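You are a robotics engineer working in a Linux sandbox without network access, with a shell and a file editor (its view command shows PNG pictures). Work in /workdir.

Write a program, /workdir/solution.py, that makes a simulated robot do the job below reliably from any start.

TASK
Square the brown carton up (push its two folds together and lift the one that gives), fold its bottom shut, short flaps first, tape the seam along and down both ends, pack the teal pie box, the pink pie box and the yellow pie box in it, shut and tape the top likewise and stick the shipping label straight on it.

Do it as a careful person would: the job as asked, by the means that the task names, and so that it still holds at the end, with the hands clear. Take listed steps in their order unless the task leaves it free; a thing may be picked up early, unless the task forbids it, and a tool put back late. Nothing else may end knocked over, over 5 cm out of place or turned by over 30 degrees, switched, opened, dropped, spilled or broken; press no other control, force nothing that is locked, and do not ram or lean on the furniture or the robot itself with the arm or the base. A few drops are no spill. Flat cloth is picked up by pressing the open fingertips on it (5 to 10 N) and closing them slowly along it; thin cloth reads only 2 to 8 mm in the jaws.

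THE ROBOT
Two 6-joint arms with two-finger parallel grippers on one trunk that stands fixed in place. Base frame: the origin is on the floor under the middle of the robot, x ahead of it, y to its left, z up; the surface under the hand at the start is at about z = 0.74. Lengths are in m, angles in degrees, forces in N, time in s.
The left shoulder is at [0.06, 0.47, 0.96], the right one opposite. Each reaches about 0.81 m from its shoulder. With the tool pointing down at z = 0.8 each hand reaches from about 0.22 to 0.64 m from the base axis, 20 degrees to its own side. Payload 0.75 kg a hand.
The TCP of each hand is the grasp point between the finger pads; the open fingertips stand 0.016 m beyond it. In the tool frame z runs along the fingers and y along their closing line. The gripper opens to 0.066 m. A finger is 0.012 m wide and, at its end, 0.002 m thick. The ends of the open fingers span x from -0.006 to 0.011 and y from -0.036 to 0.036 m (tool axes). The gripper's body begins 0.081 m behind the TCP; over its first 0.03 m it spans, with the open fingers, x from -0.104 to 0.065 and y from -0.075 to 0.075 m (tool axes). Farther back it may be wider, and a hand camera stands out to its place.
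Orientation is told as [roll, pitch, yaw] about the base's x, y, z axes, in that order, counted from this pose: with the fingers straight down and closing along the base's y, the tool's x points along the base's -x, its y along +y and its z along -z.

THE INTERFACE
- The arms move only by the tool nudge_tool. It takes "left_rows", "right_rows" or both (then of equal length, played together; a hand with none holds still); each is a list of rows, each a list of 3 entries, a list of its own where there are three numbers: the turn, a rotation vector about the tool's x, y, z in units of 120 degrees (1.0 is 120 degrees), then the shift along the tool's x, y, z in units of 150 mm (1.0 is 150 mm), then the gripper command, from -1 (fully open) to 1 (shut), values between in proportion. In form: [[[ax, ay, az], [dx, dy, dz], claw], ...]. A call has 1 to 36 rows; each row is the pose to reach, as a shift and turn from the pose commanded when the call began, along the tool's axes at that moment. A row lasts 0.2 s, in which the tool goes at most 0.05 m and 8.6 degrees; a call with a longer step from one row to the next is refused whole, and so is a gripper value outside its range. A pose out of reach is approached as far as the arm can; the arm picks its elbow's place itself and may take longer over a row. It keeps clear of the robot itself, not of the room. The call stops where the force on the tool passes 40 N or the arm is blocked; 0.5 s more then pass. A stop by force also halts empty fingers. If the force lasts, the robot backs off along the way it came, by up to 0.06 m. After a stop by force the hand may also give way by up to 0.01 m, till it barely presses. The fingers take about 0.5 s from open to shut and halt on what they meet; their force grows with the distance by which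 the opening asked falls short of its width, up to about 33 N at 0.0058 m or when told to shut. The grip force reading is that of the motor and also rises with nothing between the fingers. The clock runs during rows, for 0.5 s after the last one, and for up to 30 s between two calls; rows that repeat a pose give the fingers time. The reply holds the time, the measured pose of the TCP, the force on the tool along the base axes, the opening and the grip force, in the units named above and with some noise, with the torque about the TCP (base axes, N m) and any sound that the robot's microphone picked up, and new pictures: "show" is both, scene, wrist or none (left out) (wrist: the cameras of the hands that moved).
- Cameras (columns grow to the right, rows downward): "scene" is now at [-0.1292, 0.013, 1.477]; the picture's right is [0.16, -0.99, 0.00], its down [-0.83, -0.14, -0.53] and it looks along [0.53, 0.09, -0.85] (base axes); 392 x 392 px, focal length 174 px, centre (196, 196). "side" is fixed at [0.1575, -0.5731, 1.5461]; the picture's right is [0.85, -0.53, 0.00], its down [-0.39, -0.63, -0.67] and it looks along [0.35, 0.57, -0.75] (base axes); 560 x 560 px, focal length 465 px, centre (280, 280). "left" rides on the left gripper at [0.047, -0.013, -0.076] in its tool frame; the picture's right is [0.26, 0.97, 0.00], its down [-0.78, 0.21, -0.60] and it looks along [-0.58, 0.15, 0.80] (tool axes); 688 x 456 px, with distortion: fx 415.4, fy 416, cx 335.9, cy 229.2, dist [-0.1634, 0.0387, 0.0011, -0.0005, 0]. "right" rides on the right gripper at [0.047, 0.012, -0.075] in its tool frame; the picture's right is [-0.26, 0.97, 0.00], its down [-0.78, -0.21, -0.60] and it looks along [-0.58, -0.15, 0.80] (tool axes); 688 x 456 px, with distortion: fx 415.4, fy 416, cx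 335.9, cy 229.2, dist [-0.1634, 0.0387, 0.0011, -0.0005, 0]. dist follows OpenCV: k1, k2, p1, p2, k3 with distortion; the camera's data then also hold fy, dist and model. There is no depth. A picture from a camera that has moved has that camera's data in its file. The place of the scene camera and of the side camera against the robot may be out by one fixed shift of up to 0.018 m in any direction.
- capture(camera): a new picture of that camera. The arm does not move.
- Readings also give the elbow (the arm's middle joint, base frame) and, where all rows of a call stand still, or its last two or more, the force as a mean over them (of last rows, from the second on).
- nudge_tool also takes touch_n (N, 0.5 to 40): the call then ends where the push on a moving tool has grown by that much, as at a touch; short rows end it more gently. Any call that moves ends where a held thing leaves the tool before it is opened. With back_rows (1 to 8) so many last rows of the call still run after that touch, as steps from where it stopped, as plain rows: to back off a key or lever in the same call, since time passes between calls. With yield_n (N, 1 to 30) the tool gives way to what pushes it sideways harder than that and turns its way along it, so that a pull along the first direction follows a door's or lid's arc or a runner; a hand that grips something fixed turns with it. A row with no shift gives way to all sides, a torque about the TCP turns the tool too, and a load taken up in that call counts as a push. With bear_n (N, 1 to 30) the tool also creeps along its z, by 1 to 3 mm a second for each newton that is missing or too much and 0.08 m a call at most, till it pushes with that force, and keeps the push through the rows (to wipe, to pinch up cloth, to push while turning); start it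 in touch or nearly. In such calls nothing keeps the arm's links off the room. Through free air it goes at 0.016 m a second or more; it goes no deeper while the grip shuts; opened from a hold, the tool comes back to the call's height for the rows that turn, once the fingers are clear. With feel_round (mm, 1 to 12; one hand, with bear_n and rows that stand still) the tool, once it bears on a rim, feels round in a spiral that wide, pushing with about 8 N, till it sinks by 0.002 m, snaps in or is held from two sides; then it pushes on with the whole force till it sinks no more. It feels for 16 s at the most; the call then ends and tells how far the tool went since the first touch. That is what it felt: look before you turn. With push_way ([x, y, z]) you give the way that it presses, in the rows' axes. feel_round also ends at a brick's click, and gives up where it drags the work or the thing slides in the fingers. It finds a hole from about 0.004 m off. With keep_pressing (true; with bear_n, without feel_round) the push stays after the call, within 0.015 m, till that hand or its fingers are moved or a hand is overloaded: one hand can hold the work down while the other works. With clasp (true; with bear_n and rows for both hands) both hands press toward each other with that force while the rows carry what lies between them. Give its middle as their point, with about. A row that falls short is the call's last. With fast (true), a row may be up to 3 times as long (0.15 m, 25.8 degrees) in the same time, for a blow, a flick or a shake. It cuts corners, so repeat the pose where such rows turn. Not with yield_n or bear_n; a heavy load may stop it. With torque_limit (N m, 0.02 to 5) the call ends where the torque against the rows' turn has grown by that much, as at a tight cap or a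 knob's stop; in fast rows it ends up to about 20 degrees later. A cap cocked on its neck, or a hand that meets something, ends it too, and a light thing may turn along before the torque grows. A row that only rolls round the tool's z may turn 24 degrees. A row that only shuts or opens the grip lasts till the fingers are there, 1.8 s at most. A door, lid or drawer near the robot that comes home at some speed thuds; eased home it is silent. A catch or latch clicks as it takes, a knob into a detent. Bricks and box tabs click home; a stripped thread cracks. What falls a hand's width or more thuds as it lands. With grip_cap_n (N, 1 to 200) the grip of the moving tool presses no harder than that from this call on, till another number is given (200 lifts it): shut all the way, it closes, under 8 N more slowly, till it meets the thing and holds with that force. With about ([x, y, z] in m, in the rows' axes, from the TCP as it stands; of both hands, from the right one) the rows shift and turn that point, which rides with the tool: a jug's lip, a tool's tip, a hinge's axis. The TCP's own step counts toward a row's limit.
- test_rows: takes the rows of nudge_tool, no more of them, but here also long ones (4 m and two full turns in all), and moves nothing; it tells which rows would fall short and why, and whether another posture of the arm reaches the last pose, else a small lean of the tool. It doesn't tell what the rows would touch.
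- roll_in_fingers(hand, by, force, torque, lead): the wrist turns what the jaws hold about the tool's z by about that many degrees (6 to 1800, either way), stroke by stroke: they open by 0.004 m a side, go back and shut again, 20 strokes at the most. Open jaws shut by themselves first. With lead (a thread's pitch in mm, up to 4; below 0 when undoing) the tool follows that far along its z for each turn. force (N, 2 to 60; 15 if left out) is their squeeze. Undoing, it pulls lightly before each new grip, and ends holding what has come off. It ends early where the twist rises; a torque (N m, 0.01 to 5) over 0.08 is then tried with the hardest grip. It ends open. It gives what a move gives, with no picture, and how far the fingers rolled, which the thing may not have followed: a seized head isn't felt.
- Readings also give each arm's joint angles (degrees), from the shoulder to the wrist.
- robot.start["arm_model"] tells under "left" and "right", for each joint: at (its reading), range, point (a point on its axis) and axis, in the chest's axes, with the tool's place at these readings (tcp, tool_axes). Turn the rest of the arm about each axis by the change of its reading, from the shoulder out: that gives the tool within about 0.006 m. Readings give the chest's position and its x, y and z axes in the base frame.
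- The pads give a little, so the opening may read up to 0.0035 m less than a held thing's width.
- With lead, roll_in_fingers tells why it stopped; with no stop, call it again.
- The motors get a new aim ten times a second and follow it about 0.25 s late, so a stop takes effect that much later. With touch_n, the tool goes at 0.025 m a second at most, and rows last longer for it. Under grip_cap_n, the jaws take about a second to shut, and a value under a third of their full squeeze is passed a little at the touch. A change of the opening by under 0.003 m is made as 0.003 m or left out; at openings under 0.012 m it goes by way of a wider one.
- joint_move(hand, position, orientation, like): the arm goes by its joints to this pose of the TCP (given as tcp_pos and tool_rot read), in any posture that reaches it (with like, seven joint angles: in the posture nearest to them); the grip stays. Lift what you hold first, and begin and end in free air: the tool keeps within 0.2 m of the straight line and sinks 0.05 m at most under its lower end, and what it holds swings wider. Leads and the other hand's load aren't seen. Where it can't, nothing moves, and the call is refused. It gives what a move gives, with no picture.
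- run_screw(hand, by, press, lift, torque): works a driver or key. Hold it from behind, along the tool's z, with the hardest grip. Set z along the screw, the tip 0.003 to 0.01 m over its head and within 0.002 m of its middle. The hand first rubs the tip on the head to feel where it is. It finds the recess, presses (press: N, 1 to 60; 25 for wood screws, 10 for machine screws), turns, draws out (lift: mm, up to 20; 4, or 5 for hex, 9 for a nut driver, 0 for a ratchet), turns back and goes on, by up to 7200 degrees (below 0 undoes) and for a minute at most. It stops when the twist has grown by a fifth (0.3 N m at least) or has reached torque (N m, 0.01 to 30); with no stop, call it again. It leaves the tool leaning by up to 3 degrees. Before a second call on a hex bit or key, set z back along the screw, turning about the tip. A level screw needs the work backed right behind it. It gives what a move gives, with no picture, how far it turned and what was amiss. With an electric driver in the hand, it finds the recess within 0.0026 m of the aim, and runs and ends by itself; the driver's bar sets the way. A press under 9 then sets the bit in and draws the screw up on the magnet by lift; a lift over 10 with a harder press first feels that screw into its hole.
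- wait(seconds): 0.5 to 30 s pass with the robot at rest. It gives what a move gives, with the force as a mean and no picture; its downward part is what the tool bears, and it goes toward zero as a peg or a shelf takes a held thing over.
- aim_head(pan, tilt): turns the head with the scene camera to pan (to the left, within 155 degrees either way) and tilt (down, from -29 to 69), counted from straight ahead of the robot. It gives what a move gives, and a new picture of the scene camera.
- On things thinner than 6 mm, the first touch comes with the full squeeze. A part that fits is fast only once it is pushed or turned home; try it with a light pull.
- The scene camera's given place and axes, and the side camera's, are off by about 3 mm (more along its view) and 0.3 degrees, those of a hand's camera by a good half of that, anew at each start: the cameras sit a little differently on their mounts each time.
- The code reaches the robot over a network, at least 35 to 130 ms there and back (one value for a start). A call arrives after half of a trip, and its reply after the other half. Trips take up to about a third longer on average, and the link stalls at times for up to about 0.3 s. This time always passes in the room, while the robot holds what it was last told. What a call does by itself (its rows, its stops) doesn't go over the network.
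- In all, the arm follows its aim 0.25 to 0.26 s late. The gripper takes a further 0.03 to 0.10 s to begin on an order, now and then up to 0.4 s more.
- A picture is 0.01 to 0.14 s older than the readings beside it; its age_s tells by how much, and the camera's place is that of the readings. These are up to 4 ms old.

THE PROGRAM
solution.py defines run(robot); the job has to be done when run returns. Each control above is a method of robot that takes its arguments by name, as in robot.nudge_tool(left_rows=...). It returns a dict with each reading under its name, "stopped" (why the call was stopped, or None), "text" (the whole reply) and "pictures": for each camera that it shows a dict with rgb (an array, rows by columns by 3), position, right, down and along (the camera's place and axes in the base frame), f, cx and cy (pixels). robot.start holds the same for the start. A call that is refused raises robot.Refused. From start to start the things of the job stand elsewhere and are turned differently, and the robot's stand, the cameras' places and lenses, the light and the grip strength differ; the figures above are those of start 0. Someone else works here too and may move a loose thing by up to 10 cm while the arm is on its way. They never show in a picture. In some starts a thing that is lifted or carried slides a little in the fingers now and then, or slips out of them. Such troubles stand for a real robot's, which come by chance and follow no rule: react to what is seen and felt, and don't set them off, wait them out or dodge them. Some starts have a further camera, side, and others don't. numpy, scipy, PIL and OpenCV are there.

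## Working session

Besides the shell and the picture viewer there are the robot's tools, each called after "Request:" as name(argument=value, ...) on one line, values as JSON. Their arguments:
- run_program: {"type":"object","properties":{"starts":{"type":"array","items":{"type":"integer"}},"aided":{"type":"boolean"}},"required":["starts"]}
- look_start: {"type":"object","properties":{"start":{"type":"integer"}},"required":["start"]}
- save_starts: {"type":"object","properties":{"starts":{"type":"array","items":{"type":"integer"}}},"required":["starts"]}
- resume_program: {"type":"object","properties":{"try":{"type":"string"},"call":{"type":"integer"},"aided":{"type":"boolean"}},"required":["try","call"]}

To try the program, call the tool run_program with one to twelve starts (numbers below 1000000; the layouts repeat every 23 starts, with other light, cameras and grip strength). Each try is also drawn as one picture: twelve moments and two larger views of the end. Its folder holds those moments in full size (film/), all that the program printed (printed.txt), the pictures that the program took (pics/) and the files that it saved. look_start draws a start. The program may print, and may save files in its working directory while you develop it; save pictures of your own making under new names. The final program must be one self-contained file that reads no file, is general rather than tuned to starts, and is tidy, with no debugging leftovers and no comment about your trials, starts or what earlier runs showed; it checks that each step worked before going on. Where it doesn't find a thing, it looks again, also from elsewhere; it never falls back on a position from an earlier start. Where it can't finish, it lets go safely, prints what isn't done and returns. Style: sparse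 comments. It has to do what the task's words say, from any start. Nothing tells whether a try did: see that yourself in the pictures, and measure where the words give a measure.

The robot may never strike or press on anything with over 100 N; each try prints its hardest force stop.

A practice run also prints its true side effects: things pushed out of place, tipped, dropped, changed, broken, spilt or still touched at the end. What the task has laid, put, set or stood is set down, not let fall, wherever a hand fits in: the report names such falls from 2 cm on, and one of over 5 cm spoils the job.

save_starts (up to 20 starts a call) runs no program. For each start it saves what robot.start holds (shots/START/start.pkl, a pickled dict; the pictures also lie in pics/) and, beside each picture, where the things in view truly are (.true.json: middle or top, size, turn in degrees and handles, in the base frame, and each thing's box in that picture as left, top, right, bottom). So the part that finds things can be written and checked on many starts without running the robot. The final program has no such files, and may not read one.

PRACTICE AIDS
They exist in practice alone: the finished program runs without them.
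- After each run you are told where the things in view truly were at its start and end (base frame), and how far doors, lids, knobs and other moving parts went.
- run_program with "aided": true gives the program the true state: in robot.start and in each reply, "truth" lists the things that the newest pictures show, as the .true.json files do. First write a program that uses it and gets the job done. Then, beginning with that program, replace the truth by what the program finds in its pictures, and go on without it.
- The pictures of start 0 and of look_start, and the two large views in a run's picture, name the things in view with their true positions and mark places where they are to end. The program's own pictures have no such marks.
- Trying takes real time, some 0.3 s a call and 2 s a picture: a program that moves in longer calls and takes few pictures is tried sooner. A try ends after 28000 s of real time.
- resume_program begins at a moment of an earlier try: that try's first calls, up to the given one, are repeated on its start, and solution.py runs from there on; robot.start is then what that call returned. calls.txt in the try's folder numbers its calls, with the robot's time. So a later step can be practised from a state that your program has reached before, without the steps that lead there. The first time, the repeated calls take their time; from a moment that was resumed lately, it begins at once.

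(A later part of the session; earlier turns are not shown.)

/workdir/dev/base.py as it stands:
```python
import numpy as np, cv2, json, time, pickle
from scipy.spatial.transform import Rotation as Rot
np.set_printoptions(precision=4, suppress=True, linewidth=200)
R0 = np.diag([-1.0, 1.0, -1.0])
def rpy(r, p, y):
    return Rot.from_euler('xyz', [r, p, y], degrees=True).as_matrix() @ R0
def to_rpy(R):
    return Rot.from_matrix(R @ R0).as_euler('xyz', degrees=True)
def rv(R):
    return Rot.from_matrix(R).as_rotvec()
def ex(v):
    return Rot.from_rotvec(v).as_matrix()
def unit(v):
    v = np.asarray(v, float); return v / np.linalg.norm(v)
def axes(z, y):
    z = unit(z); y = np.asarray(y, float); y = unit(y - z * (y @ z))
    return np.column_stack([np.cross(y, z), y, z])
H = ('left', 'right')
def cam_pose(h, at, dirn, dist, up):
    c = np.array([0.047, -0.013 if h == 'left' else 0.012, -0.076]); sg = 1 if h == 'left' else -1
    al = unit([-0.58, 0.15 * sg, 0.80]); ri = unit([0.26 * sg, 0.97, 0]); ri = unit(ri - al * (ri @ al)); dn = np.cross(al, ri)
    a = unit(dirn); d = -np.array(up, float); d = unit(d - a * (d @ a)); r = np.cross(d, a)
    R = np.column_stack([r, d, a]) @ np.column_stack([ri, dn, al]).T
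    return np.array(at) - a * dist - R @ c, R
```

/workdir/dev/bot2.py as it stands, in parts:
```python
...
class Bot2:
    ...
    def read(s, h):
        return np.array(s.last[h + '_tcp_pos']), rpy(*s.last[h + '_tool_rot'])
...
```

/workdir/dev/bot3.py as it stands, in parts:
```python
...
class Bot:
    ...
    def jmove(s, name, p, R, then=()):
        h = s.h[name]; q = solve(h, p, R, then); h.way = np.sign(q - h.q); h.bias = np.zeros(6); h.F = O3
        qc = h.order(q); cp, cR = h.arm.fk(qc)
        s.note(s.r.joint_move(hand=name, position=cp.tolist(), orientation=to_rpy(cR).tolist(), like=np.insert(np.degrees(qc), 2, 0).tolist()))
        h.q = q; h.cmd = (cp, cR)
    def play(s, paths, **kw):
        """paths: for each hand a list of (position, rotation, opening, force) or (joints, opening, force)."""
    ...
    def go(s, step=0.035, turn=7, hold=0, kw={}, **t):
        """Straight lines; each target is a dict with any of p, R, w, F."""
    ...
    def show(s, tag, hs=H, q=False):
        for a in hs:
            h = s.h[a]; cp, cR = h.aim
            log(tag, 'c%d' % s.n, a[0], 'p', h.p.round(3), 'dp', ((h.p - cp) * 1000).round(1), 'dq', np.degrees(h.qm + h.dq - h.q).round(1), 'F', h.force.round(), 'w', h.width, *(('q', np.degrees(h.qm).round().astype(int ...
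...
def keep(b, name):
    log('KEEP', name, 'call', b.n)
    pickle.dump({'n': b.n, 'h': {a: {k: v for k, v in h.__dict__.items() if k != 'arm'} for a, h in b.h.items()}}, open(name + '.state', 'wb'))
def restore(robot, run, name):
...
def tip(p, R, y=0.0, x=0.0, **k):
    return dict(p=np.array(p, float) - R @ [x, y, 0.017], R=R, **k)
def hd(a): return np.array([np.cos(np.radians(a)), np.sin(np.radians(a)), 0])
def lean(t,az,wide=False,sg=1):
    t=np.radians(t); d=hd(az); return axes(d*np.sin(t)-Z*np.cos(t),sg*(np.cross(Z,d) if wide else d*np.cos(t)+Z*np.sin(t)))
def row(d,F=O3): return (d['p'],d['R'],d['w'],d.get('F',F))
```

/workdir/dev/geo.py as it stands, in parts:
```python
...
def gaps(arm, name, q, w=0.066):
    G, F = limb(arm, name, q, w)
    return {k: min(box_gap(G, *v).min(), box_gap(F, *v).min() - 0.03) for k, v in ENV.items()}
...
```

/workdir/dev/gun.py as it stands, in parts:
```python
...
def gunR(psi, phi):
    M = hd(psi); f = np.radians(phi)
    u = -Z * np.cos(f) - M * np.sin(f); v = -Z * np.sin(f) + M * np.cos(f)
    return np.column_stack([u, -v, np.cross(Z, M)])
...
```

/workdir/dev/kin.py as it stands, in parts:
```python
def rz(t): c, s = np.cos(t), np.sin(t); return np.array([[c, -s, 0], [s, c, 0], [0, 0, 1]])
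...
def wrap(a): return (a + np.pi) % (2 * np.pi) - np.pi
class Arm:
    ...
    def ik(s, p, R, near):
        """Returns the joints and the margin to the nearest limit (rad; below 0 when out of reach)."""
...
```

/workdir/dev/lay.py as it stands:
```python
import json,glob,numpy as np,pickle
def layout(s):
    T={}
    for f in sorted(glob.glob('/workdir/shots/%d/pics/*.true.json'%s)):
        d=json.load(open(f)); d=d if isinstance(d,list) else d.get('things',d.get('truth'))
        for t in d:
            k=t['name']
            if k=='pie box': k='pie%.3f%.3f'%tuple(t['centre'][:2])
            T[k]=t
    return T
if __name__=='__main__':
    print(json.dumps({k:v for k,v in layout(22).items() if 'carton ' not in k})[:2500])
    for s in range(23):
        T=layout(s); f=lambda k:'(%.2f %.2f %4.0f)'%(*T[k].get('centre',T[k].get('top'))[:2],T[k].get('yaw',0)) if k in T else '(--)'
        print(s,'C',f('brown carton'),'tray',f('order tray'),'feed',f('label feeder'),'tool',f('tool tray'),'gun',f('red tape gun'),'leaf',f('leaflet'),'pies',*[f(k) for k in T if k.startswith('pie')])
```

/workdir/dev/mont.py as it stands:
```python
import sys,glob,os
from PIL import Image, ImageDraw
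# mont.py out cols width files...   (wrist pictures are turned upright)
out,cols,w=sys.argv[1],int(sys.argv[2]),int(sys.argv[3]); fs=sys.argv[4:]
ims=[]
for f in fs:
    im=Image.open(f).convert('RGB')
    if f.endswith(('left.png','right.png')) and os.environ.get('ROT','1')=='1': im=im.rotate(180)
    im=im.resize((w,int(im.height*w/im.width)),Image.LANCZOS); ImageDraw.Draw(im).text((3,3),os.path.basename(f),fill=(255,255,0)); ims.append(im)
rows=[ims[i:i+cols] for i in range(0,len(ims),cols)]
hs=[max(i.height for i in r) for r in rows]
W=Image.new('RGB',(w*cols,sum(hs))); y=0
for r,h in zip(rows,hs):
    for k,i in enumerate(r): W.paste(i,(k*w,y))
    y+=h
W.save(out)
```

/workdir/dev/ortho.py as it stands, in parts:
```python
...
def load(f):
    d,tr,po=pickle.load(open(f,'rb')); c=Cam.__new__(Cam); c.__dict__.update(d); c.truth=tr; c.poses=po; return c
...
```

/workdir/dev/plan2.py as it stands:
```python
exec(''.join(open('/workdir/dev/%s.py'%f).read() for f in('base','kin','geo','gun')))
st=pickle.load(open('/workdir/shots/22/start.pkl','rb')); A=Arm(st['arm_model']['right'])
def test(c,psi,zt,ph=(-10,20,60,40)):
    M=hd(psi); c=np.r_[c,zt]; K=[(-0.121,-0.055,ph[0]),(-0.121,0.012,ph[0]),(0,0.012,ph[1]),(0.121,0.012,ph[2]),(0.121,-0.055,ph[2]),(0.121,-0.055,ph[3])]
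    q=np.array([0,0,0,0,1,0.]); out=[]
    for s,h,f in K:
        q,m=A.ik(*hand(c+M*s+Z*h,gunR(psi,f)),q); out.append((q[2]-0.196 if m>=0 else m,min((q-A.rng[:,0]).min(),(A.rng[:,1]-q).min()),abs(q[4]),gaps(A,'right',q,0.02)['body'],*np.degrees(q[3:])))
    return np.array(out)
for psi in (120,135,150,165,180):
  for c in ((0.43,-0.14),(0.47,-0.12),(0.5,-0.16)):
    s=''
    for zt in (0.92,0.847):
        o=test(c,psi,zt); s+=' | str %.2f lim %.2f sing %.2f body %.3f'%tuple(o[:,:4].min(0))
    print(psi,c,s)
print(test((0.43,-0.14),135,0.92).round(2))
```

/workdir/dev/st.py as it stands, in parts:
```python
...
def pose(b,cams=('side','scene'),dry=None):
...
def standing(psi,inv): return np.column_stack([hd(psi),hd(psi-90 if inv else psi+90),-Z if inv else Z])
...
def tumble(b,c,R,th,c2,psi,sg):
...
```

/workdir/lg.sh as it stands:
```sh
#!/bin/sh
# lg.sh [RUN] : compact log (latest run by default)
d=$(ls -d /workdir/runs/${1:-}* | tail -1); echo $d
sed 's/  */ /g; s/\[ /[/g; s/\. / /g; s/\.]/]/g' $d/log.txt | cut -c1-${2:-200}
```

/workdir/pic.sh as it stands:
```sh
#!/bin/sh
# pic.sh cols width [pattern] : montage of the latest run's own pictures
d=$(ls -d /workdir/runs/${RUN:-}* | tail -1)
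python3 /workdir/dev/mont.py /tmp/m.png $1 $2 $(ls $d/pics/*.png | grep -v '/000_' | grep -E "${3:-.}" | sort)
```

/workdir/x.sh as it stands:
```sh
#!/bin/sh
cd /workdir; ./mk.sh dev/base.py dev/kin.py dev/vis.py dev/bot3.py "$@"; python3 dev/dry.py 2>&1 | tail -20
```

View /workdir/start0/pics/000_side.png

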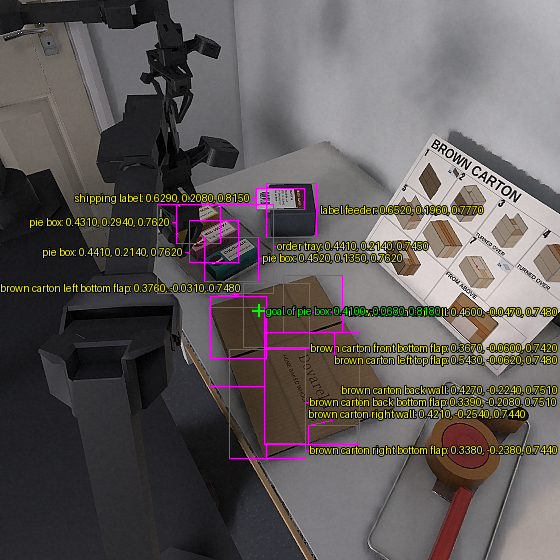

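View /workdir/start0/pics/000_scene.png

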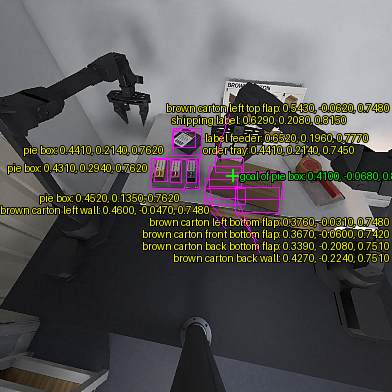

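View /workdir/runs/029_start22/film.png

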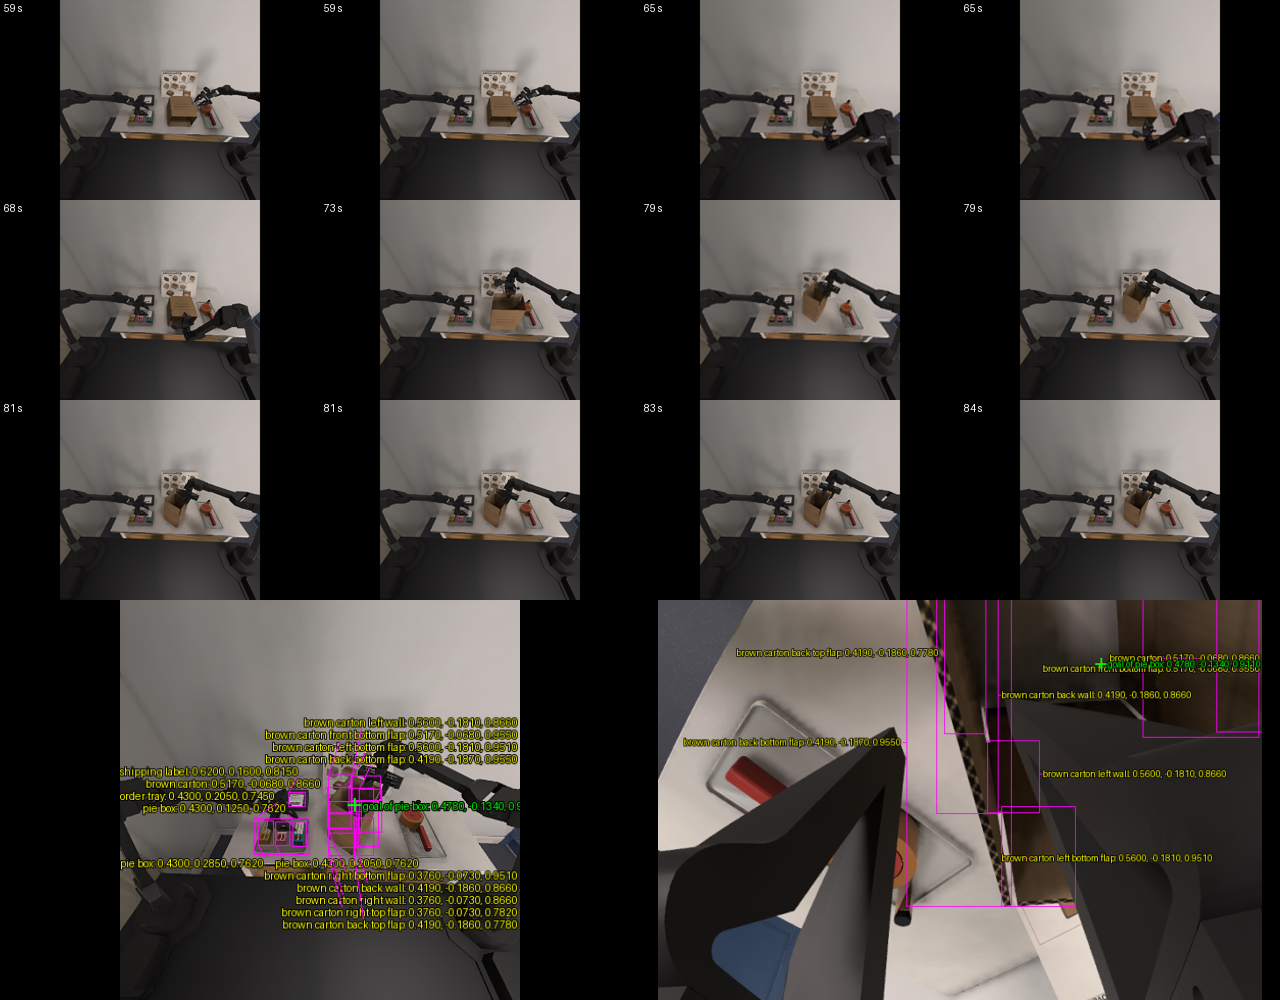

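```bash
cd /workdir; ./lg.sh 029; cat runs/029_start22/printed.txt | head -30; python3 dev/lay.py | cut -c1-2600
```

```text
/workdir/runs/029_start22
 pose [0.4701 -0.1675 0.8178] a [-0.01 1 0 ] c [1 0.01 0 ] th 81.0 res 0.0024 
pinch c42 r p [0.369 -0.181 0.894] dp [0.6 -0 -0.3] dq [-0.2 -0 0.1 -0.3 -0.2 -0.2] F [-2 -5 3] w 0.0023 q [68 33 130 -110 83 75]
 pose [0.4694 -0.1676 0.8182] a [-0.01 1 0 ] c [1 0.01 -0.01] th 81.0 res 0.0025 
hang c45 r p [0.423 -0.188 1.041] dp [1.6 -1.7 0.3] dq [-0.3 -0.1 0.2 -0 -0.2 0 ] F [-8 -7 -5] w 0.0023 q [37 20 66 1 94 -50]
 pose [0.3487 -0.1769 0.9371] a [-0 1 -0] c [0.04 -0 -1 ] th 81.0 res 0.0017 
 pose [0.4781 -0.1133 0.9311] a [0.86 -0.51 -0.01] c [-0 0.02 -1 ] th 81.0 res 0.0023 
down c51 r p [0.421 -0.186 0.969] dp [-0.8 0.3 1.1] dq [0.1 -0.4 0.3 0.1 -0.3 -0 ] F [1 0 1] w 0.0023 q [38 20 79 1 80 70]
 pose [0.4684 -0.1274 0.8675] a [0.86 -0.5 -0 ] c [-0 0 -1] th 81.0 res 0.0023 
 pose [0.4679 -0.127 0.8663] a [0.86 -0.51 -0 ] c [0 0 -1] th 81.0 res 0.0016 
KEEP inv call 57
{"brown carton": {"name": "brown carton", "centre": [0.465, -0.065, 0.742], "size": [0.21, 0.101, 0.004], "yaw": -90.0, "tilt": 0, "foot_top_z": [0.74, 0.743]}, "pie0.4300.125": {"name": "pie box", "centre": [0.43, 0.125, 0.762], "size": [0.118, 0.048, 0.036], "yaw": 0.0, "tilt": 0, "foot_top_z": [0.744, 0.78], "box": [200, 243, 260, 279]}, "pie0.4300.205": {"name": "pie box", "centre": [0.43, 0.205, 0.762], "size": [0.118, 0.048, 0.036], "yaw": 0.0, "tilt": 0, "foot_top_z": [0.744, 0.78], "box": [196, 219, 253, 251]}, "pie0.4300.285": {"name": "pie box", "centre": [0.43, 0.285, 0.762], "size": [0.118, 0.048, 0.036], "yaw": 0.0, "tilt": 0, "foot_top_z": [0.744, 0.78], "box": [192, 198, 246, 229]}, "shipping label": {"name": "shipping label", "centre": [0.62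, 0.16, 0.815], "size": [0.076, 0.114, 0.0], "yaw": -90.0, "tilt": 0, "foot_top_z": [0.814, 0.816], "box": [284, 203, 345, 233]}, "order tray": {"name": "order tray", "centre": [0.43, 0.205, 0.745], "size": [0.24, 0.2, 0.011], "yaw": -90.0, "tilt": 0, "foot_top_z": [0.74, 0.751], "box": [175, 203, 280, 287]}, "label feeder": {"name": "label feeder", "centre": [0.646, 0.16, 0.777], "size": [0.12, 0.118, 0.075], "yaw": -90.0, "tilt": 0, "foot_top_z": [0.74, 0.815], "box": [293, 196, 361, 262]}}
0 C (0.45 -0.08 -101) tray (0.44 0.21  -83) feed (0.65 0.20 -119) tool (--) gun (--) leaf (--) pies (0.45 0.14    7) (0.44 0.21    7) (0.43 0.29    7)
1 C (0.46 -0.15  -88) tray (0.42 0.20 -106) feed (--) tool (--) gun (--) leaf (--) pies (0.40 0.12  -16) (0.42 0.20  -16) (0.45 0.28  -16)
2 C (0.52 -0.12  -90) tray (0.45 0.22   -2) feed (0.70 0.11  -90) tool (--) gun (--) leaf (--) pies (0.53 0.22   88) (0.45 0.22   88) (0.37 0.23   88)
3 C (0.48 -0.09  -95) tray (0.43 0.21 -102) feed (--) tool (--) gun (--) leaf (--) pies (0.41 0.13  -12) (0.43 0.21  -12) (0.44 0.28  -12)
4 C (0.46 -0.07  -87) tray (0.45 0.18   85) feed (--) tool (--) gun (--) leaf (--) pies (0.45 0.27  175) (0.45 0.18  175) (0.44 0.11  175)
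5 C (0.47 -0.10 -105) tray (0.44 0.28  -89) feed (0.68 0.14  -79) tool (--) gun (--) leaf (--) pies (0.44 0.20    1) (0.44 0.28    1) (0.43 0.36    1)
6 C (0.45 -0.12  -81) tray (--) feed (--) tool (--) gun (--) leaf (--) pies (0.38 0.23  -95) (0.46 0.22  -95) (0.54 0.21  -95)
7 C (0.44 -0.06  -82) tray (0.41 0.21  -94) feed (--) tool (--) gun (--) leaf (--) pies (0.41 0.13   -4) (0.41 0.21   -4) (0.42 0.29   -4)
8 C (0.36 -0.08  -91) tray (0.40 0.23 -111) feed (--) tool (--) gun (--) leaf (--) pies (0.37 0.15  -21) (0.40 0.23  -21) (0.42 0.30  -21)
9 C (0.43 -0.10 -103) tray (0.45 0.19  -92) feed (0.69 0.15 -119) tool (--) gun (--) leaf (--) pies (0.45 0.11   -2) (0.45 0.19   -2) (0.45 0.27   -2)
10 C (0.37 -0.12  -76) tray (0.40 0.22 -116) feed (--) tool (--) gun (--) leaf (--) pies (0.36 0.15  -26) (0.40 0.22  -26) (0.43 0.29  -26)
11 C (0.40 -0.13  -64) tray (0.41 0.20 -108) feed (0.64 0.12  -92) tool (--) gun (--) leaf (--) pies (0.39 0.12  -18) (0.41 0.20  -18) (0.44 0.27  -18)
12 C (0.48 -0.13 -100) tray (0.46 0.15    3) feed (--) tool (--) gun (--) leaf (--) pies (0.54 0.16   93) (0.46 0.15   93) (0.38 0.15   93)
13 C (0.45 -0.07  -96) tray (0.47 0.20  -93) feed (--) tool (--) gun (--) leaf (--) pies (0.46 0.12   -3) (0.47 0.20   -3) (0.47 0.28   -3)
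14 C (0.42 -0.09 -118) tray (0.41 0.20   13) feed (--) tool (--) gun (--) leaf (--) pies (0.49 0.22  103) (0.41 0.20  103) (0.33 0.19  103)
15 C (0.39 -0.13  -44) tray (0.38 0.21    3) feed (0.58 0.17  -90) tool (--) gun (--) leaf (--) pies (0.45 0.22   93) (0.38 0.21   93) (0.29 0.21   93)
16 C (0.48 -0.13  -89) tray (0.39 0.17  169) feed (0.63 0.10 -108) tool (--) gun (--) leaf (--) pies (0.31 0.19 -101) (0.39 0.17 -101) (0.47 0.16 -101)
17 C (0.45 -0.10  -94) tray (0.43 0.25   -7) feed (--) tool (--) gun (--) leaf (--) pies (0.51 0.24   83) (0.43 0.25   83) (0.35 0.26   83)
18 C (0.47 -0.08  -68) tray (0.42 0.20  -76) feed (0.69 0.12  -85) tool (--) gun (--) leaf (--) pies (0.44 0.12   14) (0.42 0.20   14) (0.40 0.28   14)
19 C (0.50 -0.13 -120) tray (0.45 0.18  -93) feed (--) tool (--) gun (--) leaf (--) pies (0.45 0.10   -3) (0.45 0.18   -3) (0.46 0.26   -3)
20 C (0.49 -0.08 -112) tray (0.43 0.20  -90) feed (--) tool (--) gun (--) leaf (--) pies (0.43 0.12    0) (0.43 0.20    0) (0.43 0.28    0)
21 C (0.47 -0.07  -90) tray (0.43 0.20  -90) feed (0.65 0.16  -90) tool (--) gun (--) leaf (--) pies (0.43 0.12    0) (0.43 0.20    0) (0.43 0.28    0)
22 C (0.47 -0.07  -90) tray (0.43 0.20  -90) feed (0.65 0.16  -90) tool (--) gun (--) leaf (--) pies (0.43 0.12    0) (0.43 0.20    0) (0.43 0.28    0)
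```

```bash
cd /workdir; python3 dev/plan2.py; python3 - <<'E'
import pickle,numpy as np
st=pickle.load(open('/workdir/shots/22/start.pkl','rb')); print(np.array(st['arm_model']['right']['range']))
E
cat runs/009_start22/log.txt | cut -c1-220 | tail -30; ls runs/00[6-9]*/pics | head -60
```

```text
120 (0.43, -0.14)  | str -0.84 lim -0.84 sing 0.56 body 0.103 | str -1.02 lim -1.02 sing 0.40 body 0.034
120 (0.47, -0.12)  | str -0.90 lim -0.71 sing 0.57 body 0.112 | str -0.90 lim -0.90 sing 0.41 body 0.053
120 (0.5, -0.16)  | str -0.78 lim -0.78 sing 0.66 body 0.129 | str -0.97 lim -0.97 sing 0.51 body 0.060
135 (0.43, -0.14)  | str -0.93 lim -0.93 sing 0.69 body 0.100 | str -1.16 lim -1.16 sing 0.50 body 0.027
135 (0.47, -0.12)  | str -0.84 lim -0.84 sing 0.69 body 0.100 | str -1.07 lim -1.07 sing 0.49 body 0.027
135 (0.5, -0.16)  | str -0.88 lim -0.88 sing 0.64 body 0.106 | str -1.13 lim -1.13 sing 0.42 body 0.036
150 (0.43, -0.14)  | str -1.05 lim -1.05 sing 0.57 body 0.100 | str -1.29 lim -1.29 sing 0.33 body 0.027
150 (0.47, -0.12)  | str -1.01 lim -1.01 sing 0.59 body 0.100 | str -1.24 lim -1.24 sing 0.35 body 0.027
150 (0.5, -0.16)  | str -1.09 lim -1.09 sing 0.60 body 0.100 | str 0.48 lim 0.45 sing 0.37 body 0.027
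165 (0.43, -0.14)  | str -0.36 lim 0.16 sing 0.53 body 0.100 | str 0.50 lim 0.46 sing 0.46 body 0.027
165 (0.47, -0.12)  | str -1.72 lim 0.16 sing 0.42 body 0.100 | str -0.74 lim 0.08 sing 0.44 body 0.027
165 (0.5, -0.16)  | str -2.40 lim 0.16 sing 0.29 body 0.100 | str -1.42 lim 0.08 sing 0.35 body 0.027
180 (0.43, -0.14)  | str -2.18 lim 0.16 sing 0.13 body 0.100 | str -1.20 lim 0.08 sing 0.27 body 0.027
180 (0.47, -0.12)  | str -3.69 lim 0.16 sing 0.06 body 0.100 | str -2.71 lim 0.06 sing 0.26 body 0.027
180 (0.5, -0.16)  | str -4.34 lim 0.16 sing 0.22 body 0.100 | str -3.36 lim 0.06 sing 0.32 body 0.027
[[  1.37   0.86   0.8    0.32  47.81  45.97 125.49]
 [  1.18   0.67   0.96   0.36  40.67  54.84 136.65]
 [ -0.33  -0.33   0.69   0.27 -30.76  39.69 194.19]
 [ -0.69  -0.69   1.35   0.17 -73.82  77.5  214.26]
 [ -0.86  -0.86   1.31   0.1  -76.27  74.84 224.48]
 [ -0.93  -0.93   1.06   0.16 -66.42  60.97 228.32]]
[[-175.  175.]
 [-104.   70.]
 [   0.    0.]
 [   2.  178.]
 [-175.  175.]
 [-105.  126.]
 [-175.  175.]]
at c4 t7.1 r p [ 0.451 -0.483  0.77 ] rpy [ 1. -9. -0.] dp [-3.9  4.3 -1.5] dR [ 1.1  0.6 -0.2] F [-4.9, 1.0, 3.6] w 0.0499 g 0.1 q [ -3  24 119   5  27  -3] 
grip c5 t8.9 r p [ 0.451 -0.483  0.769] rpy [ 1. -9. -0.] dp [-3.6  4.  -1.6] dR [ 1.2  0.6 -0.2] F [-7.4, 0.4, 3.7] w 0.0217 g 32.9 q [ -3  24 119   5  27  -3] 
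lift c7 t12.9 r p [ 0.448 -0.485  0.952] rpy [ 1. -7. -0.] dp [ -6.    1.6 -18.7] dR [1.  2.7 0.1] F [1.9, 0.7, -10.1] w 0.0217 g 32.4 q [ -4   4 106   3  63  -1] 
  T red tape gun [0.496, -0.468, 0.926] yaw 0.0 tilt 31
b c12 t24.9 r p [ 0.486 -0.189  0.97 ] rpy [ 28.  48. -84.] dp [ 0.4 -0.7 -0.1] dR [ 0.6  1.2 -0.7] F [1.0, -1.1, -0.2] w 0.0217 g 33.4 q [ 22  11 110  72  32  67] 
   roller [ 0.5163 -0.1989  0.7741]
  T red tape gun [0.518, -0.201, 0.923] yaw -15.0 tilt 90
c c14 t26.7 r p [ 0.487 -0.188  0.961] rpy [ 30.  48. -83.] dp [0.9 0.2 5.7] dR [ 0.9  0.5 -0.5] F [0.8, -1.3, 2.6] w 0.0217 g 33.1 q [ 22  12 111  76  31  62] 
   roller [ 0.5192 -0.197   0.7652]
  T red tape gun [0.519, -0.2, 0.914] yaw -14.0 tilt 91
d c16 t28.1 r p [ 0.488 -0.187  0.96 ] rpy [ 31.  48. -81.] dp [ 2.4  0.9 12. ] dR [ 1.2 -0.8 -0.2] F [0.4, -0.6, 7.9] w 0.0217 g 32.7 q [ 22  12 112  78  30  59] 
   roller [ 0.525  -0.1951  0.7652]
  T red tape gun [0.521, -0.199, 0.914] yaw -12.0 tilt 91
e c18 t31.5 r p [ 0.426 -0.17   0.959] rpy [ 33.  47. -79.] dp [ 7.9  0.3 10.7] dR [ 0.6 -2.2  0.6] F [6.4, 1.8, 6.5] w 0.0217 g 32.6 q [ 29   4 123  89  24  50] 
   roller [ 0.468  -0.1793  0.7651]
  T red tape gun [0.461, -0.182, 0.914] yaw -12.0 tilt 91
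f c21 t34.8 r p [ 0.386 -0.164  0.99 ] rpy [ 26.  47. -85.] dp [ -3.   -1.5 -15.4] dR [-0.6  2.4 -0.6] F [3.1, 2.1, -8.1] w 0.0217 g 33.4 q [ 34  -4 124  64  23  82] 
   roller [ 0.412  -0.178   0.7935]
  T red tape gun [0.417, -0.178, 0.943] yaw -20.0 tilt 89
g c24 t41.5 r p [ 0.543 -0.204  0.956] rpy [ -42.   42. -136.] dp [-3.2  0.3 -7.3] dR [-0.4 -0.   0.5] F [-11.9, -1.4, -4.5] w 0.0217 g 32.2 q [ 11  37  71  60  77 115] 
   roller [ 0.4201 -0.176   0.8024]
  T red tape gun [0.529, -0.205, 0.899] yaw 166.0 tilt 89
h c27 t44.0 r p [ 0.569 -0.21   0.923] rpy [ -57.   34. -145.] dp [-2.   1.1 -7. ] dR [-0.3 -0.5  0.6] F [-15.0, -1.4, -2.4] w 0.0217 g 33.0 q [  8  52  54  64  88 127] 
   roller [ 0.4124 -0.1726  0.8064]
  T red tape gun [0.542, -0.207, 0.872] yaw 166.0 tilt 90
i c30 t46.7 r p [ 0.553 -0.207  0.947] rpy [ -58.   32. -146.] dp [  1.7  -1.6 -23.1] dR [-0.4  1.1  0.3] F [17.4, 2.9, -7.7] w 0.0217 g 33.0 q [  9  47  59  64  88 129] 
   roller [ 0.3938 -0.1696  0.8347]
  T red tape gun [0.525, -0.204, 0.897] yaw 166.0 tilt 89
runs/006_start22/pics:
000_left.json
000_left.png
000_right.json
000_right.png
000_scene.json
000_scene.png
000_side.json
000_side.png

runs/007_start22/pics:
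000_left.json
000_left.png
000_right.json
000_right.png
000_scene.json
000_scene.png
000_side.json
000_side.png
006_right.json
006_right.png
010_right.json
010_right.png
015_right.json
015_right.png
020_right.json
020_right.png
025_right.json
025_right.png
030_right.json
030_right.png
035_right.json
035_right.png
039_right.json
039_right.png
046_right.json
046_right.png
049_right.json
049_right.png
051_right.json
051_right.png
053_right.json
053_right.png
054_left.json
054_left.png
057_right.json
057_right.png

runs/008_start22/pics:
000_left.json
000_left.png
000_right.json
000_right.png
000_scene.json
000_scene.png
000_side.json
000_side.png
007_right.json
007_right.png
010_right.json
```

```bash
cd /workdir; cat > dev/plan3.py <<'E'
exec(''.join(open('/workdir/dev/%s.py'%f).read() for f in('base','kin','geo','gun')))
import sys
st=pickle.load(open('/workdir/shots/22/start.pkl','rb')); A=Arm(st['arm_model']['right'])
def test(c,psi,zt,GRx,ph=(-10,20,58,38),full=False):
    M=hd(psi); c=np.r_[c,zt]; K=np.array([(-0.14,-0.055,ph[0]),(-0.121,0.012,ph[0]),(0,0.012,ph[1]),(0.121,0.012,ph[2]),(0.121,-0.055,ph[2]),(0.121,-0.055,ph[3])])
    K=np.r_[K[:1],*[np.linspace(a,b,4)[1:] for a,b in zip(K,K[1:])]]
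    best=None
    for n in ((0,1,0),(2,-1,0),(-2,-1,0),(2,1,0),(-2,1,0)):
        q=np.array([0,0,0,*n],float); out=[]; first=True
        for s,h,f in K:
            G=gunR(psi,f); q1,m=A.ik(c+M*s+Z*h+G@GP,G@GRx,q)
            if first: q1=wrap(q1); first=False; j=0
            else: j=abs(q1-q).max()
            q=q1; straight=q[2]-0.196
            if straight<0.05: return (-1,None)
            out.append((straight,min((q-A.rng[:,0]).min(),(A.rng[:,1]-q).min()),abs(q[4]),*np.degrees(q),*( list(gaps(A,'right',q,0.02).values()) if full else [])))
        o=np.array(out); sc=min(o[:,0].min()-0.2,o[:,1].min(),o[:,2].min())
        if best is None or sc>best[0]: best=(sc,o)
    return best
if __name__=='__main__':
  for nm,GRx in (('norm',rpy(0,-39,0)),('yaw',rpy(0,-60,0)@rz(np.pi))):
    for psi in range(-180,180,15):
        for zt in (0.92,0.847):
            r=[(test((x,y),psi,zt,GRx,ph)[0],x,y,ph[0]) for x in (0.38,0.44,0.5,0.56) for y in (-0.26,-0.19,-0.12) for ph in ((-30,10,58,38),(0,25,58,38))]
            r.sort(reverse=True)
            if r[0][0]>0: print(nm,psi,zt,' '.join('%.2f@(%.2f,%.2f,%d)'%v for v in r[:5] if v[0]>0))
E
time python3 dev/plan3.py
```

```text
norm -180 0.847 0.24@(0.38,-0.19,0) 0.13@(0.38,-0.12,0) 0.08@(0.44,-0.19,0)
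norm -150 0.847 0.19@(0.38,-0.26,0)
norm 165 0.847 0.23@(0.44,-0.26,0) 0.13@(0.50,-0.26,0) 0.10@(0.50,-0.19,0)
yaw -180 0.92 0.19@(0.38,-0.26,0)
yaw -180 0.847 0.45@(0.38,-0.19,0) 0.30@(0.38,-0.26,0) 0.07@(0.38,-0.12,0)
yaw -165 0.847 0.03@(0.38,-0.26,0)
yaw 120 0.92 0.42@(0.50,-0.26,0) 0.39@(0.44,-0.26,0) 0.39@(0.44,-0.26,-30) 0.30@(0.38,-0.26,0) 0.30@(0.38,-0.26,-30)
yaw 120 0.847 0.44@(0.44,-0.26,0) 0.44@(0.44,-0.26,-30) 0.41@(0.38,-0.26,0) 0.41@(0.38,-0.26,-30) 0.40@(0.50,-0.26,0)
yaw 135 0.92 0.61@(0.44,-0.26,0) 0.54@(0.44,-0.19,0) 0.50@(0.38,-0.26,0) 0.44@(0.38,-0.26,-30) 0.43@(0.38,-0.19,0)
yaw 135 0.847 0.72@(0.44,-0.26,0) 0.66@(0.50,-0.26,0) 0.61@(0.38,-0.26,0) 0.60@(0.38,-0.26,-30) 0.52@(0.44,-0.19,0)
yaw 150 0.92 0.63@(0.38,-0.19,0) 0.63@(0.38,-0.26,0) 0.57@(0.38,-0.12,0) 0.40@(0.44,-0.26,0) 0.28@(0.44,-0.19,0)
yaw 150 0.847 0.75@(0.38,-0.26,0) 0.74@(0.44,-0.26,0) 0.74@(0.38,-0.19,0) 0.67@(0.44,-0.19,0) 0.60@(0.38,-0.12,0)
yaw 165 0.92 0.54@(0.38,-0.26,0) 0.41@(0.38,-0.19,0) 0.08@(0.38,-0.12,0)
yaw 165 0.847 0.73@(0.38,-0.19,0) 0.60@(0.38,-0.26,0) 0.57@(0.38,-0.12,0) 0.44@(0.44,-0.26,0) 0.28@(0.44,-0.19,0)
real	0m2.785s
user	0m2.879s
sys	0m0.044s
```

```bash
cd /workdir
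cat >> dev/st.py <<'E'
def sflap(o,psi,sg,th,r,L,side=0,gap=0,F=0,flip=1):
    """Closed tips on the outside of the short flap at the sg end."""
    a=sg*hd(psi); t=np.radians(th); d=-a*np.sin(t)+Z*np.cos(t); n=a*np.cos(t)+Z*np.sin(t)
    R=lean(L,psi+(180 if sg>0 else 0),False,flip); hx=unit(R[:,0]*[1,1,0]); R=ex(np.cross(Z,hx)*np.radians(side))@R
    return tip(o+a*0.105-Z*0.004+d*r+n*(0.0034+0.002+gap)-hx*side*0.001,R,w=0,F=-n*F)
def lflap(o,psi,sg,th,r,L,gap=0,F=0,w=0.04,s=0):
    a=sg*hd(psi-90); t=np.radians(th); d=-a*np.sin(t)+Z*np.cos(t); n=a*np.cos(t)+Z*np.sin(t)
    R=lean(L,psi-90+(180 if sg>0 else 0),True,1)
    return tip(o+hd(psi)*s+a*0.075+d*r+n*(0.0034+0.003+gap),R,w=w,F=-n*F)
def top_of(b,dry,inv):
    c,R,th=pose(b,dry=dry); psi=np.degrees(np.arctan2(R[1,0],R[0,0]))%180
    return c+Z*0.0505,psi,th
E
cat > dev/e21.py <<'E'
def run(robot):
    b = restore(robot,27,'sq')
    c,R,th=pose(b,dry=(np.array([0.47,-0.168,0.818]),np.column_stack([hd(90),Z,hd(0)]),81))
    b.go(right=dict(by=[0,-0.02,0.06])); c2=np.array([0.39,-0.128,0.8665])
    tumble(b,c,R,th,c2,-32,-1); b.go(right=dict(by=Z*0.04))
    o,psi,th=top_of(b,(c2,standing(-32,True),81),True); keep(b,'inv')
    S={'left':(1,-1),'right':(-1,1)}
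    f=lambda h,t,gap=0,F=0: sflap(o,psi,S[h][0],t,np.interp(t,[0,90,135],[0.05,0.04,0.032]),np.interp(t,[0,60,130],[35,30,14]),np.interp(t,[60,120],[0,10]),gap,F,S[h][1])
    for h in H:
        d=f(h,0,0.03); b.jmove(h,d['p']+Z*0.11,d['R'],then=[f(h,t) for t in range(0,150,20)])
    b.go(**{h:f(h,0,0.03) for h in H}); b.show('at',q=True); t0=0
    for top in (90,115,135,150):
        b.play({h:[row(f(h,t,0,1.5)) for t in np.arange(t0,top+1,5.0)] for h in H}); b.show(str(top)); pose(b)
        t0=0.4*top
        b.play({h:[row(f(h,t,0,0)) for t in np.arange(top,t0-1,-8.0)] for h in H}); pose(b)
    b.go(**{h:dict(by=Z*0.1+hd(psi)*S[h][0]*0.04) for h in H}); pose(b); keep(b,'short')
E
./x.sh dev/st.py dev/e21.py
```

```text
UNREACH right [ 0.5173 -0.2076  1.0869] [35.  0. 58.] -1.7863784106860792
run:b.go(**{h:f(h,0,0.03) for h in H}); b. {'rlim': -0.085, 'rstraight': -0.0}
run:b.play({h:[row(f(h,t,0,1.5)) for t in  {'rstraight': 0.28}
run:b.play({h:[row(f(h,t,0,0)) for t in np {'lstraight': 0.253}
run:b.play({h:[row(f(h,t,0,1.5)) for t in  {'lstraight': -0.0, 'llim': 0.085}
run:b.play({h:[row(f(h,t,0,0)) for t in np {'lstraight': -0.0, 'llim': 0.086}
run:b.play({h:[row(f(h,t,0,1.5)) for t in  {'lstraight': -0.0, 'llim': 0.085}
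run:b.play({h:[row(f(h,t,0,0)) for t in np {'lstraight': 0.055}
run:b.go(**{h:dict(by=Z*0.1+hd(psi)*S[h][0 {'rlim': -0.04, 'rstraight': -0.0}
```

```bash
cd /workdir; python3 - <<'E'
s=open('dev/e21.py').read()
s=s.replace("S={'left':(1,-1),'right':(-1,1)}","S={'left':(1,1,[35,28,16]),'right':(-1,1,[6,10,10])}")
s=s.replace("np.interp(t,[0,90,135],[0.05,0.04,0.032]),np.interp(t,[0,60,130],[35,30,14]),np.interp(t,[60,120],[0,10])","np.interp(t,[0,90,135],[0.06,0.038,0.032]),np.interp(t,[0,60,130],S[h][2]),10")
s=s.replace("d=f(h,0,0.03); b.jmove(h,d['p']+Z*0.11,d['R'],","d=f(h,0,0.025); b.jmove(h,d['p']+Z*0.04,d['R'],").replace("f(h,0,0.03)","f(h,0,0.025)").replace("by=Z*0.1+hd(psi)*S[h][0]*0.04","by=Z*0.05+hd(psi)*S[h][0]*0.02")
s=s.replace("b.go(right=dict(by=Z*0.04))","b.go(right=dict(by=Z*0.02))")
s=s.replace("b.jmove(h,d['p']+Z*0.04,d['R'],then=[f(h,t) for t in range(0,150,20)])","(b.jmove(h,d['p']+Z*0.06,d['R'],then=[f(h,t) for t in range(0,150,20)]) if h=='left' else b.go(right=dict(d,p=d['p']+Z*0.035)))")
open('dev/e21.py','w').write(s)
E
./x.sh dev/st.py dev/e21.py; cat /tmp/dry/log.txt | cut -c1-200
```

```text
pinch c40 r p [ 0.369 -0.18   0.895] dp [0. 0. 0.] dq [ 0. -0. -0.  0. -0.  0.] F [-0.  0. -1.] w 0.0661 q [  69   33  129 -108   84   75]
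hang c41 r p [ 0.349 -0.193  1.041] dp [ 0. -0.  0.] dq [-0. -0.  0.  0.  0.  0.] F [-0.  0. -1.] w 0.0661 q [ 43   8  84   1  88 -44]
down c43 r p [ 0.349 -0.193  0.968] dp [0. 0. 0.] dq [ 0.  0. -0.  0.  0.  0.] F [-0.  0. -1.] w 0.0661 q [43 10 95  1 75 78]
KEEP inv call 46
at c49 l p [ 0.263 -0.058  0.987] dp [0. 0. 0.] dq [ 0. -0.  0.  0.  0.  0.] F [-0. -1.  0.] w 0.0661 q [ 75  22  82 -23  45 -34]
at c49 r p [ 0.51  -0.195  0.99 ] dp [0. 0. 0.] dq [-0.  0.  0.  0. -0. -0.] F [-0.  0. -1.] w 0.0661 q [ 27  31  59  12  85 -29]
90 c50 l p [ 0.324 -0.095  0.934] dp [ 0. -0.  0.] dq [ 0.  0. -0. -0.  0.  0.] F [-0. -1.  0.] w 0.0661
90 c50 r p [ 0.453 -0.159  0.935] dp [ 0.  0. -0.] dq [ 0.  0. -0.  0.  0.  0.] F [-0.  0. -1.] w 0.0661
115 c52 l p [ 0.322 -0.094  0.921] dp [ 0. -0.  0.] dq [ 0.  0. -0.  0.  0.  0.] F [-0. -1.  0.] w 0.0661
115 c52 r p [ 0.456 -0.161  0.922] dp [ 0.  0. -0.] dq [ 0.  0.  0.  0. -0.  0.] F [-0.  0. -1.] w 0.0661
135 c54 l p [ 0.317 -0.091  0.912] dp [ 0. -0. -0.] dq [ 0.  0. -0. -0.  0.  0.] F [-0. -1.  0.] w 0.0661
135 c54 r p [ 0.461 -0.164  0.912] dp [ 0. -0. -0.] dq [-0.  0. -0.  0.  0. -0.] F [-0.  0. -1.] w 0.0661
150 c56 l p [ 0.311 -0.087  0.904] dp [-0.  0. -0.] dq [ 0. -0.  0.  0.  0.  0.] F [-0. -1.  0.] w 0.0661
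150 c56 r p [ 0.467 -0.168  0.905] dp [-0. -0.  0.] dq [-0. -0.  0.  0.  0.  0.] F [-0.  0. -1.] w 0.0661
KEEP short call 58
```

Request:
resume_program(try="027_start22", call=35, aided=true)

```text
start 22: the program ran to its end; ended at 120 s after 53 calls; force stops 0; side effects: order carton back bottom is still touched; picture: runs/030_start22/film.png
truly, at the start (base frame, m): brown carton middle [0.465, -0.065, 0.742], turned -90.0 degrees; pie box middle [0.43, 0.125, 0.762], turned 0.0 degrees; brown carton inside top [0.42, -0.065, 0.818], turned -90.0 degrees; pie box middle [0.43, 0.205, 0.762], turned 0.0 degrees; pie box middle [0.43, 0.285, 0.762], turned 0.0 degrees; shipping label middle [0.62, 0.16, 0.815], turned -90.0 degrees; order tray middle [0.43, 0.205, 0.745], turned -90.0 degrees; brown carton left bottom flap middle [0.38, -0.035, 0.748], turned to 0.0 degrees (shut 90.0, open 0.0); brown carton front bottom flap middle [0.376, -0.065, 0.742], turned to 0.0 degrees (shut 90.0, open 0.0); brown carton back bottom flap middle [0.376, -0.215, 0.751], turned to 0.0 degrees (shut 90.0, open 0.0); brown carton left wall middle [0.465, -0.035, 0.748], turned to 2.0 degrees (shut 90.0, open 0.0); brown carton right bottom flap middle [0.38, -0.245, 0.744], turned to -0.0 degrees (shut 90.0, open 0.0); brown carton back wall middle [0.465, -0.215, 0.751], turned to 178.0 degrees (shut 90.0, open 0.0); brown carton right wall middle [0.465, -0.245, 0.744], turned to 2.0 degrees (shut 90.0, open 0.0); label feeder middle [0.646, 0.16, 0.777], turned -90.0 degrees; brown carton left top flap middle [0.55, -0.035, 0.748], turned to 0.0 degrees (shut 90.0, open 0.0)
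truly, at the end (base frame, m): brown carton middle [0.435, -0.067, 0.872], turned -154.0 degrees; pie box middle [0.43, 0.125, 0.762], turned 0.0 degrees; pie box middle [0.43, 0.205, 0.762], turned 0.0 degrees; pie box middle [0.43, 0.285, 0.762], turned 0.0 degrees; shipping label middle [0.62, 0.16, 0.815], turned -90.0 degrees; brown carton left bottom flap middle [0.509, -0.095, 0.963], turned to 4.7 degrees (shut 90.0, open 0.0); brown carton right bottom flap middle [0.322, -0.185, 0.952], turned to 4.7 degrees (shut 90.0, open 0.0); brown carton front bottom flap middle [0.428, -0.064, 0.96], turned to -1.2 degrees (shut 90.0, open 0.0); brown carton back bottom flap middle [0.402, -0.216, 0.962], turned to -0.8 degrees (shut 90.0, open 0.0); brown carton left wall middle [0.518, -0.098, 0.879], turned to 53.6 degrees (shut 90.0, open 0.0); brown carton right wall middle [0.325, -0.187, 0.867], turned to 53.6 degrees (shut 90.0, open 0.0); brown carton back wall middle [0.408, -0.218, 0.874], turned to 126.4 degrees (shut 90.0, open 0.0); brown carton left top flap middle [0.525, -0.1, 0.794], turned to -1.1 degrees (shut 90.0, open 0.0); brown carton right top flap middle [0.331, -0.189, 0.782], turned to 0.0 degrees (shut 90.0, open 0.0); brown carton back top flap middle [0.414, -0.219, 0.785], turned to 0.9 degrees (shut 90.0, open 0.0); brown carton front top flap middle [0.442, -0.07, 0.783], turned to 0.9 degrees (shut 90.0, open 0.0)
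truly, parts that move: brown carton left bottom flap turns from 90 (shut) to 0 (open) degrees: 0 at the start, 0 to 14.8 on the way, 4.7 at the end; brown carton front bottom flap turns from 90 (shut) to 0 (open) degrees: 0 at the start, -14 to 0 on the way, -1.2 at the end; brown carton back bottom flap turns from 90 (shut) to 0 (open) degrees: 0 at the start, -9.9 to 0.7 on the way, -0.8 at the end; brown carton left wall turns from 90 (shut) to 0 (open) degrees: 2 at the start, 2 to 135 on the way, 53.6 at the end; brown carton right bottom flap turns from 90 (shut) to 0 (open) degrees: -0 at the start, -0 to 14.6 on the way, 4.7 at the end; brown carton back wall turns from 90 (shut) to 0 (open) degrees: 178 at the start, 45 to 178 on the way, 126.4 at the end; brown carton right wall turns from 90 (shut) to 0 (open) degrees: 2 at the start, 2 to 135 on the way, 53.6 at the end; brown carton left top flap turns from 90 (shut) to 0 (open) degrees: 0 at the start, -1.1 to 0 on the way, -1.1 at the end
```

```bash
cd /workdir; ./lg.sh; ./pic.sh 4 380 side
```

```text
/workdir/runs/030_start22
 pose [0.47 -0.1676 0.8178] a [-0.01 1 0 ] c [1 0.01 0 ] th 81.0 res 0.0024 
pinch c42 r p [0.37 -0.182 0.894] dp [1.6 -0.6 -0.7] dq [-0.3 0.2 -0.1 -0.2 0.1 -0.2] F [-2 -5 3] w 0.0023 q [68 33 129 -110 84 75]
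 pose [0.4748 -0.149 0.818 ] a [0.06 1 0 ] c [1 -0.06 -0 ] th 81.0 res 0.0023 
hang c45 r p [0.35 -0.194 1.041] dp [0.7 -0.7 0.1] dq [-0.1 0 -0.1 -0.2 0.1 0.1] F [-6 -5 -4] w 0.0023 q [43 8 84 1 89 -45]
 pose [0.2756 -0.1626 0.9318] a [-0 1 -0.07] c [0.04 -0.07 -1 ] th 80.0 res 0.0022 
 pose [0.4264 -0.1343 0.9269] a [0.84 -0.54 -0.08] c [-0.06 0.05 -1 ] th 80.0 res 0.0026 
down c51 r p [0.345 -0.187 0.973] dp [-4.8 6.2 5.3] dq [1 -0.8 0 0.3 -0.3 -0.2] F [-2 2 7] w 0.0023 q [44 9 95 2 75 78]
 pose [0.4155 -0.1391 0.8718] a [0.86 -0.51 -0.03] c [-0.01 0.05 -1 ] th 80.0 res 0.0021 
 pose [0.4152 -0.1342 0.8663] a [0.85 -0.52 -0 ] c [-0 0 -1] th 80.0 res 0.0016 
KEEP inv call 58
at c61 l p [0.287 -0.065 0.987] dp [-0.1 -0.3 0.2] dq [0 -0.1 0.1 -0.1 -0.3 -0.4] F [0 -0 3] w 0.0 q [73 25 77 -21 45 -38]
at c61 r p [0.537 -0.201 0.988] dp [1.5 -1.1 -1.9] dq [-0.2 0.4 -0.4 0.1 0.2 0.1] F [17 8 4] w 0.0 q [25 37 48 12 89 -31]
90 c62 l p [0.327 -0.115 0.955] dp [-21.9 -12.8 21.3] dq [2.3 -1.7 -0.4 -0.3 -0.1 -0.6] F [-10 12 14] w 0.0
90 c62 r p [0.488 -0.179 0.936] dp [9.8 -14.8 1.5] dq [-1.8 -0.2 0 -0.4 0.1 -0 ] F [4 -3 7] w 0.0
 pose [0.3848 -0.1643 0.8663] a [1 -0.05 -0 ] c [-0 -0 -1] th 40.0 res 0.0053 bbf=-10 fbf=-14 lbf=15 rbf=15
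 pose [0.4088 -0.1585 0.8749] a [0.99 0.1 0.04] c [0.05 -0.14 -0.99] th 43.0 res 0.0053 fbf=-3 lbf=6 rbf=6
115 c68 l p [0.345 -0.099 0.917] dp [-2.1 1.4 -4.1] dq [0.1 -0.1 0.9 -0.1 -0.2 0.3] F [-8 15 -3] w 0.0
115 c68 r p [0.485 -0.172 0.92 ] dp [4.1 -5.7 -1.6] dq [-0.8 0.3 -0.3 -0 0.3 -0.1] F [0 0 3] w 0.0
 pose [0.4059 -0.1487 0.868 ] a [0.96 0.26 0 ] c [0.01 -0.03 -1 ] th 36.0 res 0.0053 fbf=-3 lbf=6 rbf=4
 pose [0.4091 -0.1499 0.872 ] a [0.98 0.19 0.06] c [0.07 -0.06 -1 ] th 38.0 res 0.0056 lbf=5 rbf=4
135 c74 l p [0.339 -0.098 0.914] dp [-2.7 -0 2.5] dq [0.2 -0.2 -0.1 0.1 0.6 0.1] F [-7 16 2] w 0.0
135 c74 r p [0.489 -0.174 0.917] dp [1.9 -4.2 4.9] dq [-0.5 -0.7 0.2 0 0.1 0.1] F [-9 -6 8] w 0.0
 pose [0.4077 -0.1434 0.8663] a [0.96 0.28 -0 ] c [-0 0 -1] th 39.0 res 0.0054 lbf=5 rbf=4
 pose [0.4128 -0.1381 0.8674] a [0.92 0.38 0.01] c [0.01 -0.01 -1 ] th 39.0 res 0.0054 lbf=5 rbf=4
150 c80 l p [0.343 -0.095 0.919] dp [6.7 -0.5 14.8] dq [-0.6 -0.7 -1.2 0.1 0.4 0.3] F [11 -12 9] w 0.0
150 c80 r p [0.502 -0.176 0.933] dp [8.7 -2.8 28.8] dq [-1 -2.4 -1.2 0.6 0.5 -0.7] F [-15 -9 22] w 0.0
 pose [0.4125 -0.131 0.8693] a [0.92 0.4 -0.03] c [-0.04 0.02 -1 ] th 42.0 res 0.0052 bbf=-9 ftf=4 lbf=5 rbf=4
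 pose [0.4131 -0.138 0.869 ] a [0.89 0.45 0.02] c [0.03 -0.01 -1 ] th 38.0 res 0.0057 lbf=5 rbf=5
 pose [0.4216 -0.1424 0.8728] a [0.9 0.43 0.06] c [0.07 -0.03 -1 ] th 54.0 res 0.0044 lbf=5 rbf=5
KEEP short call 88
```

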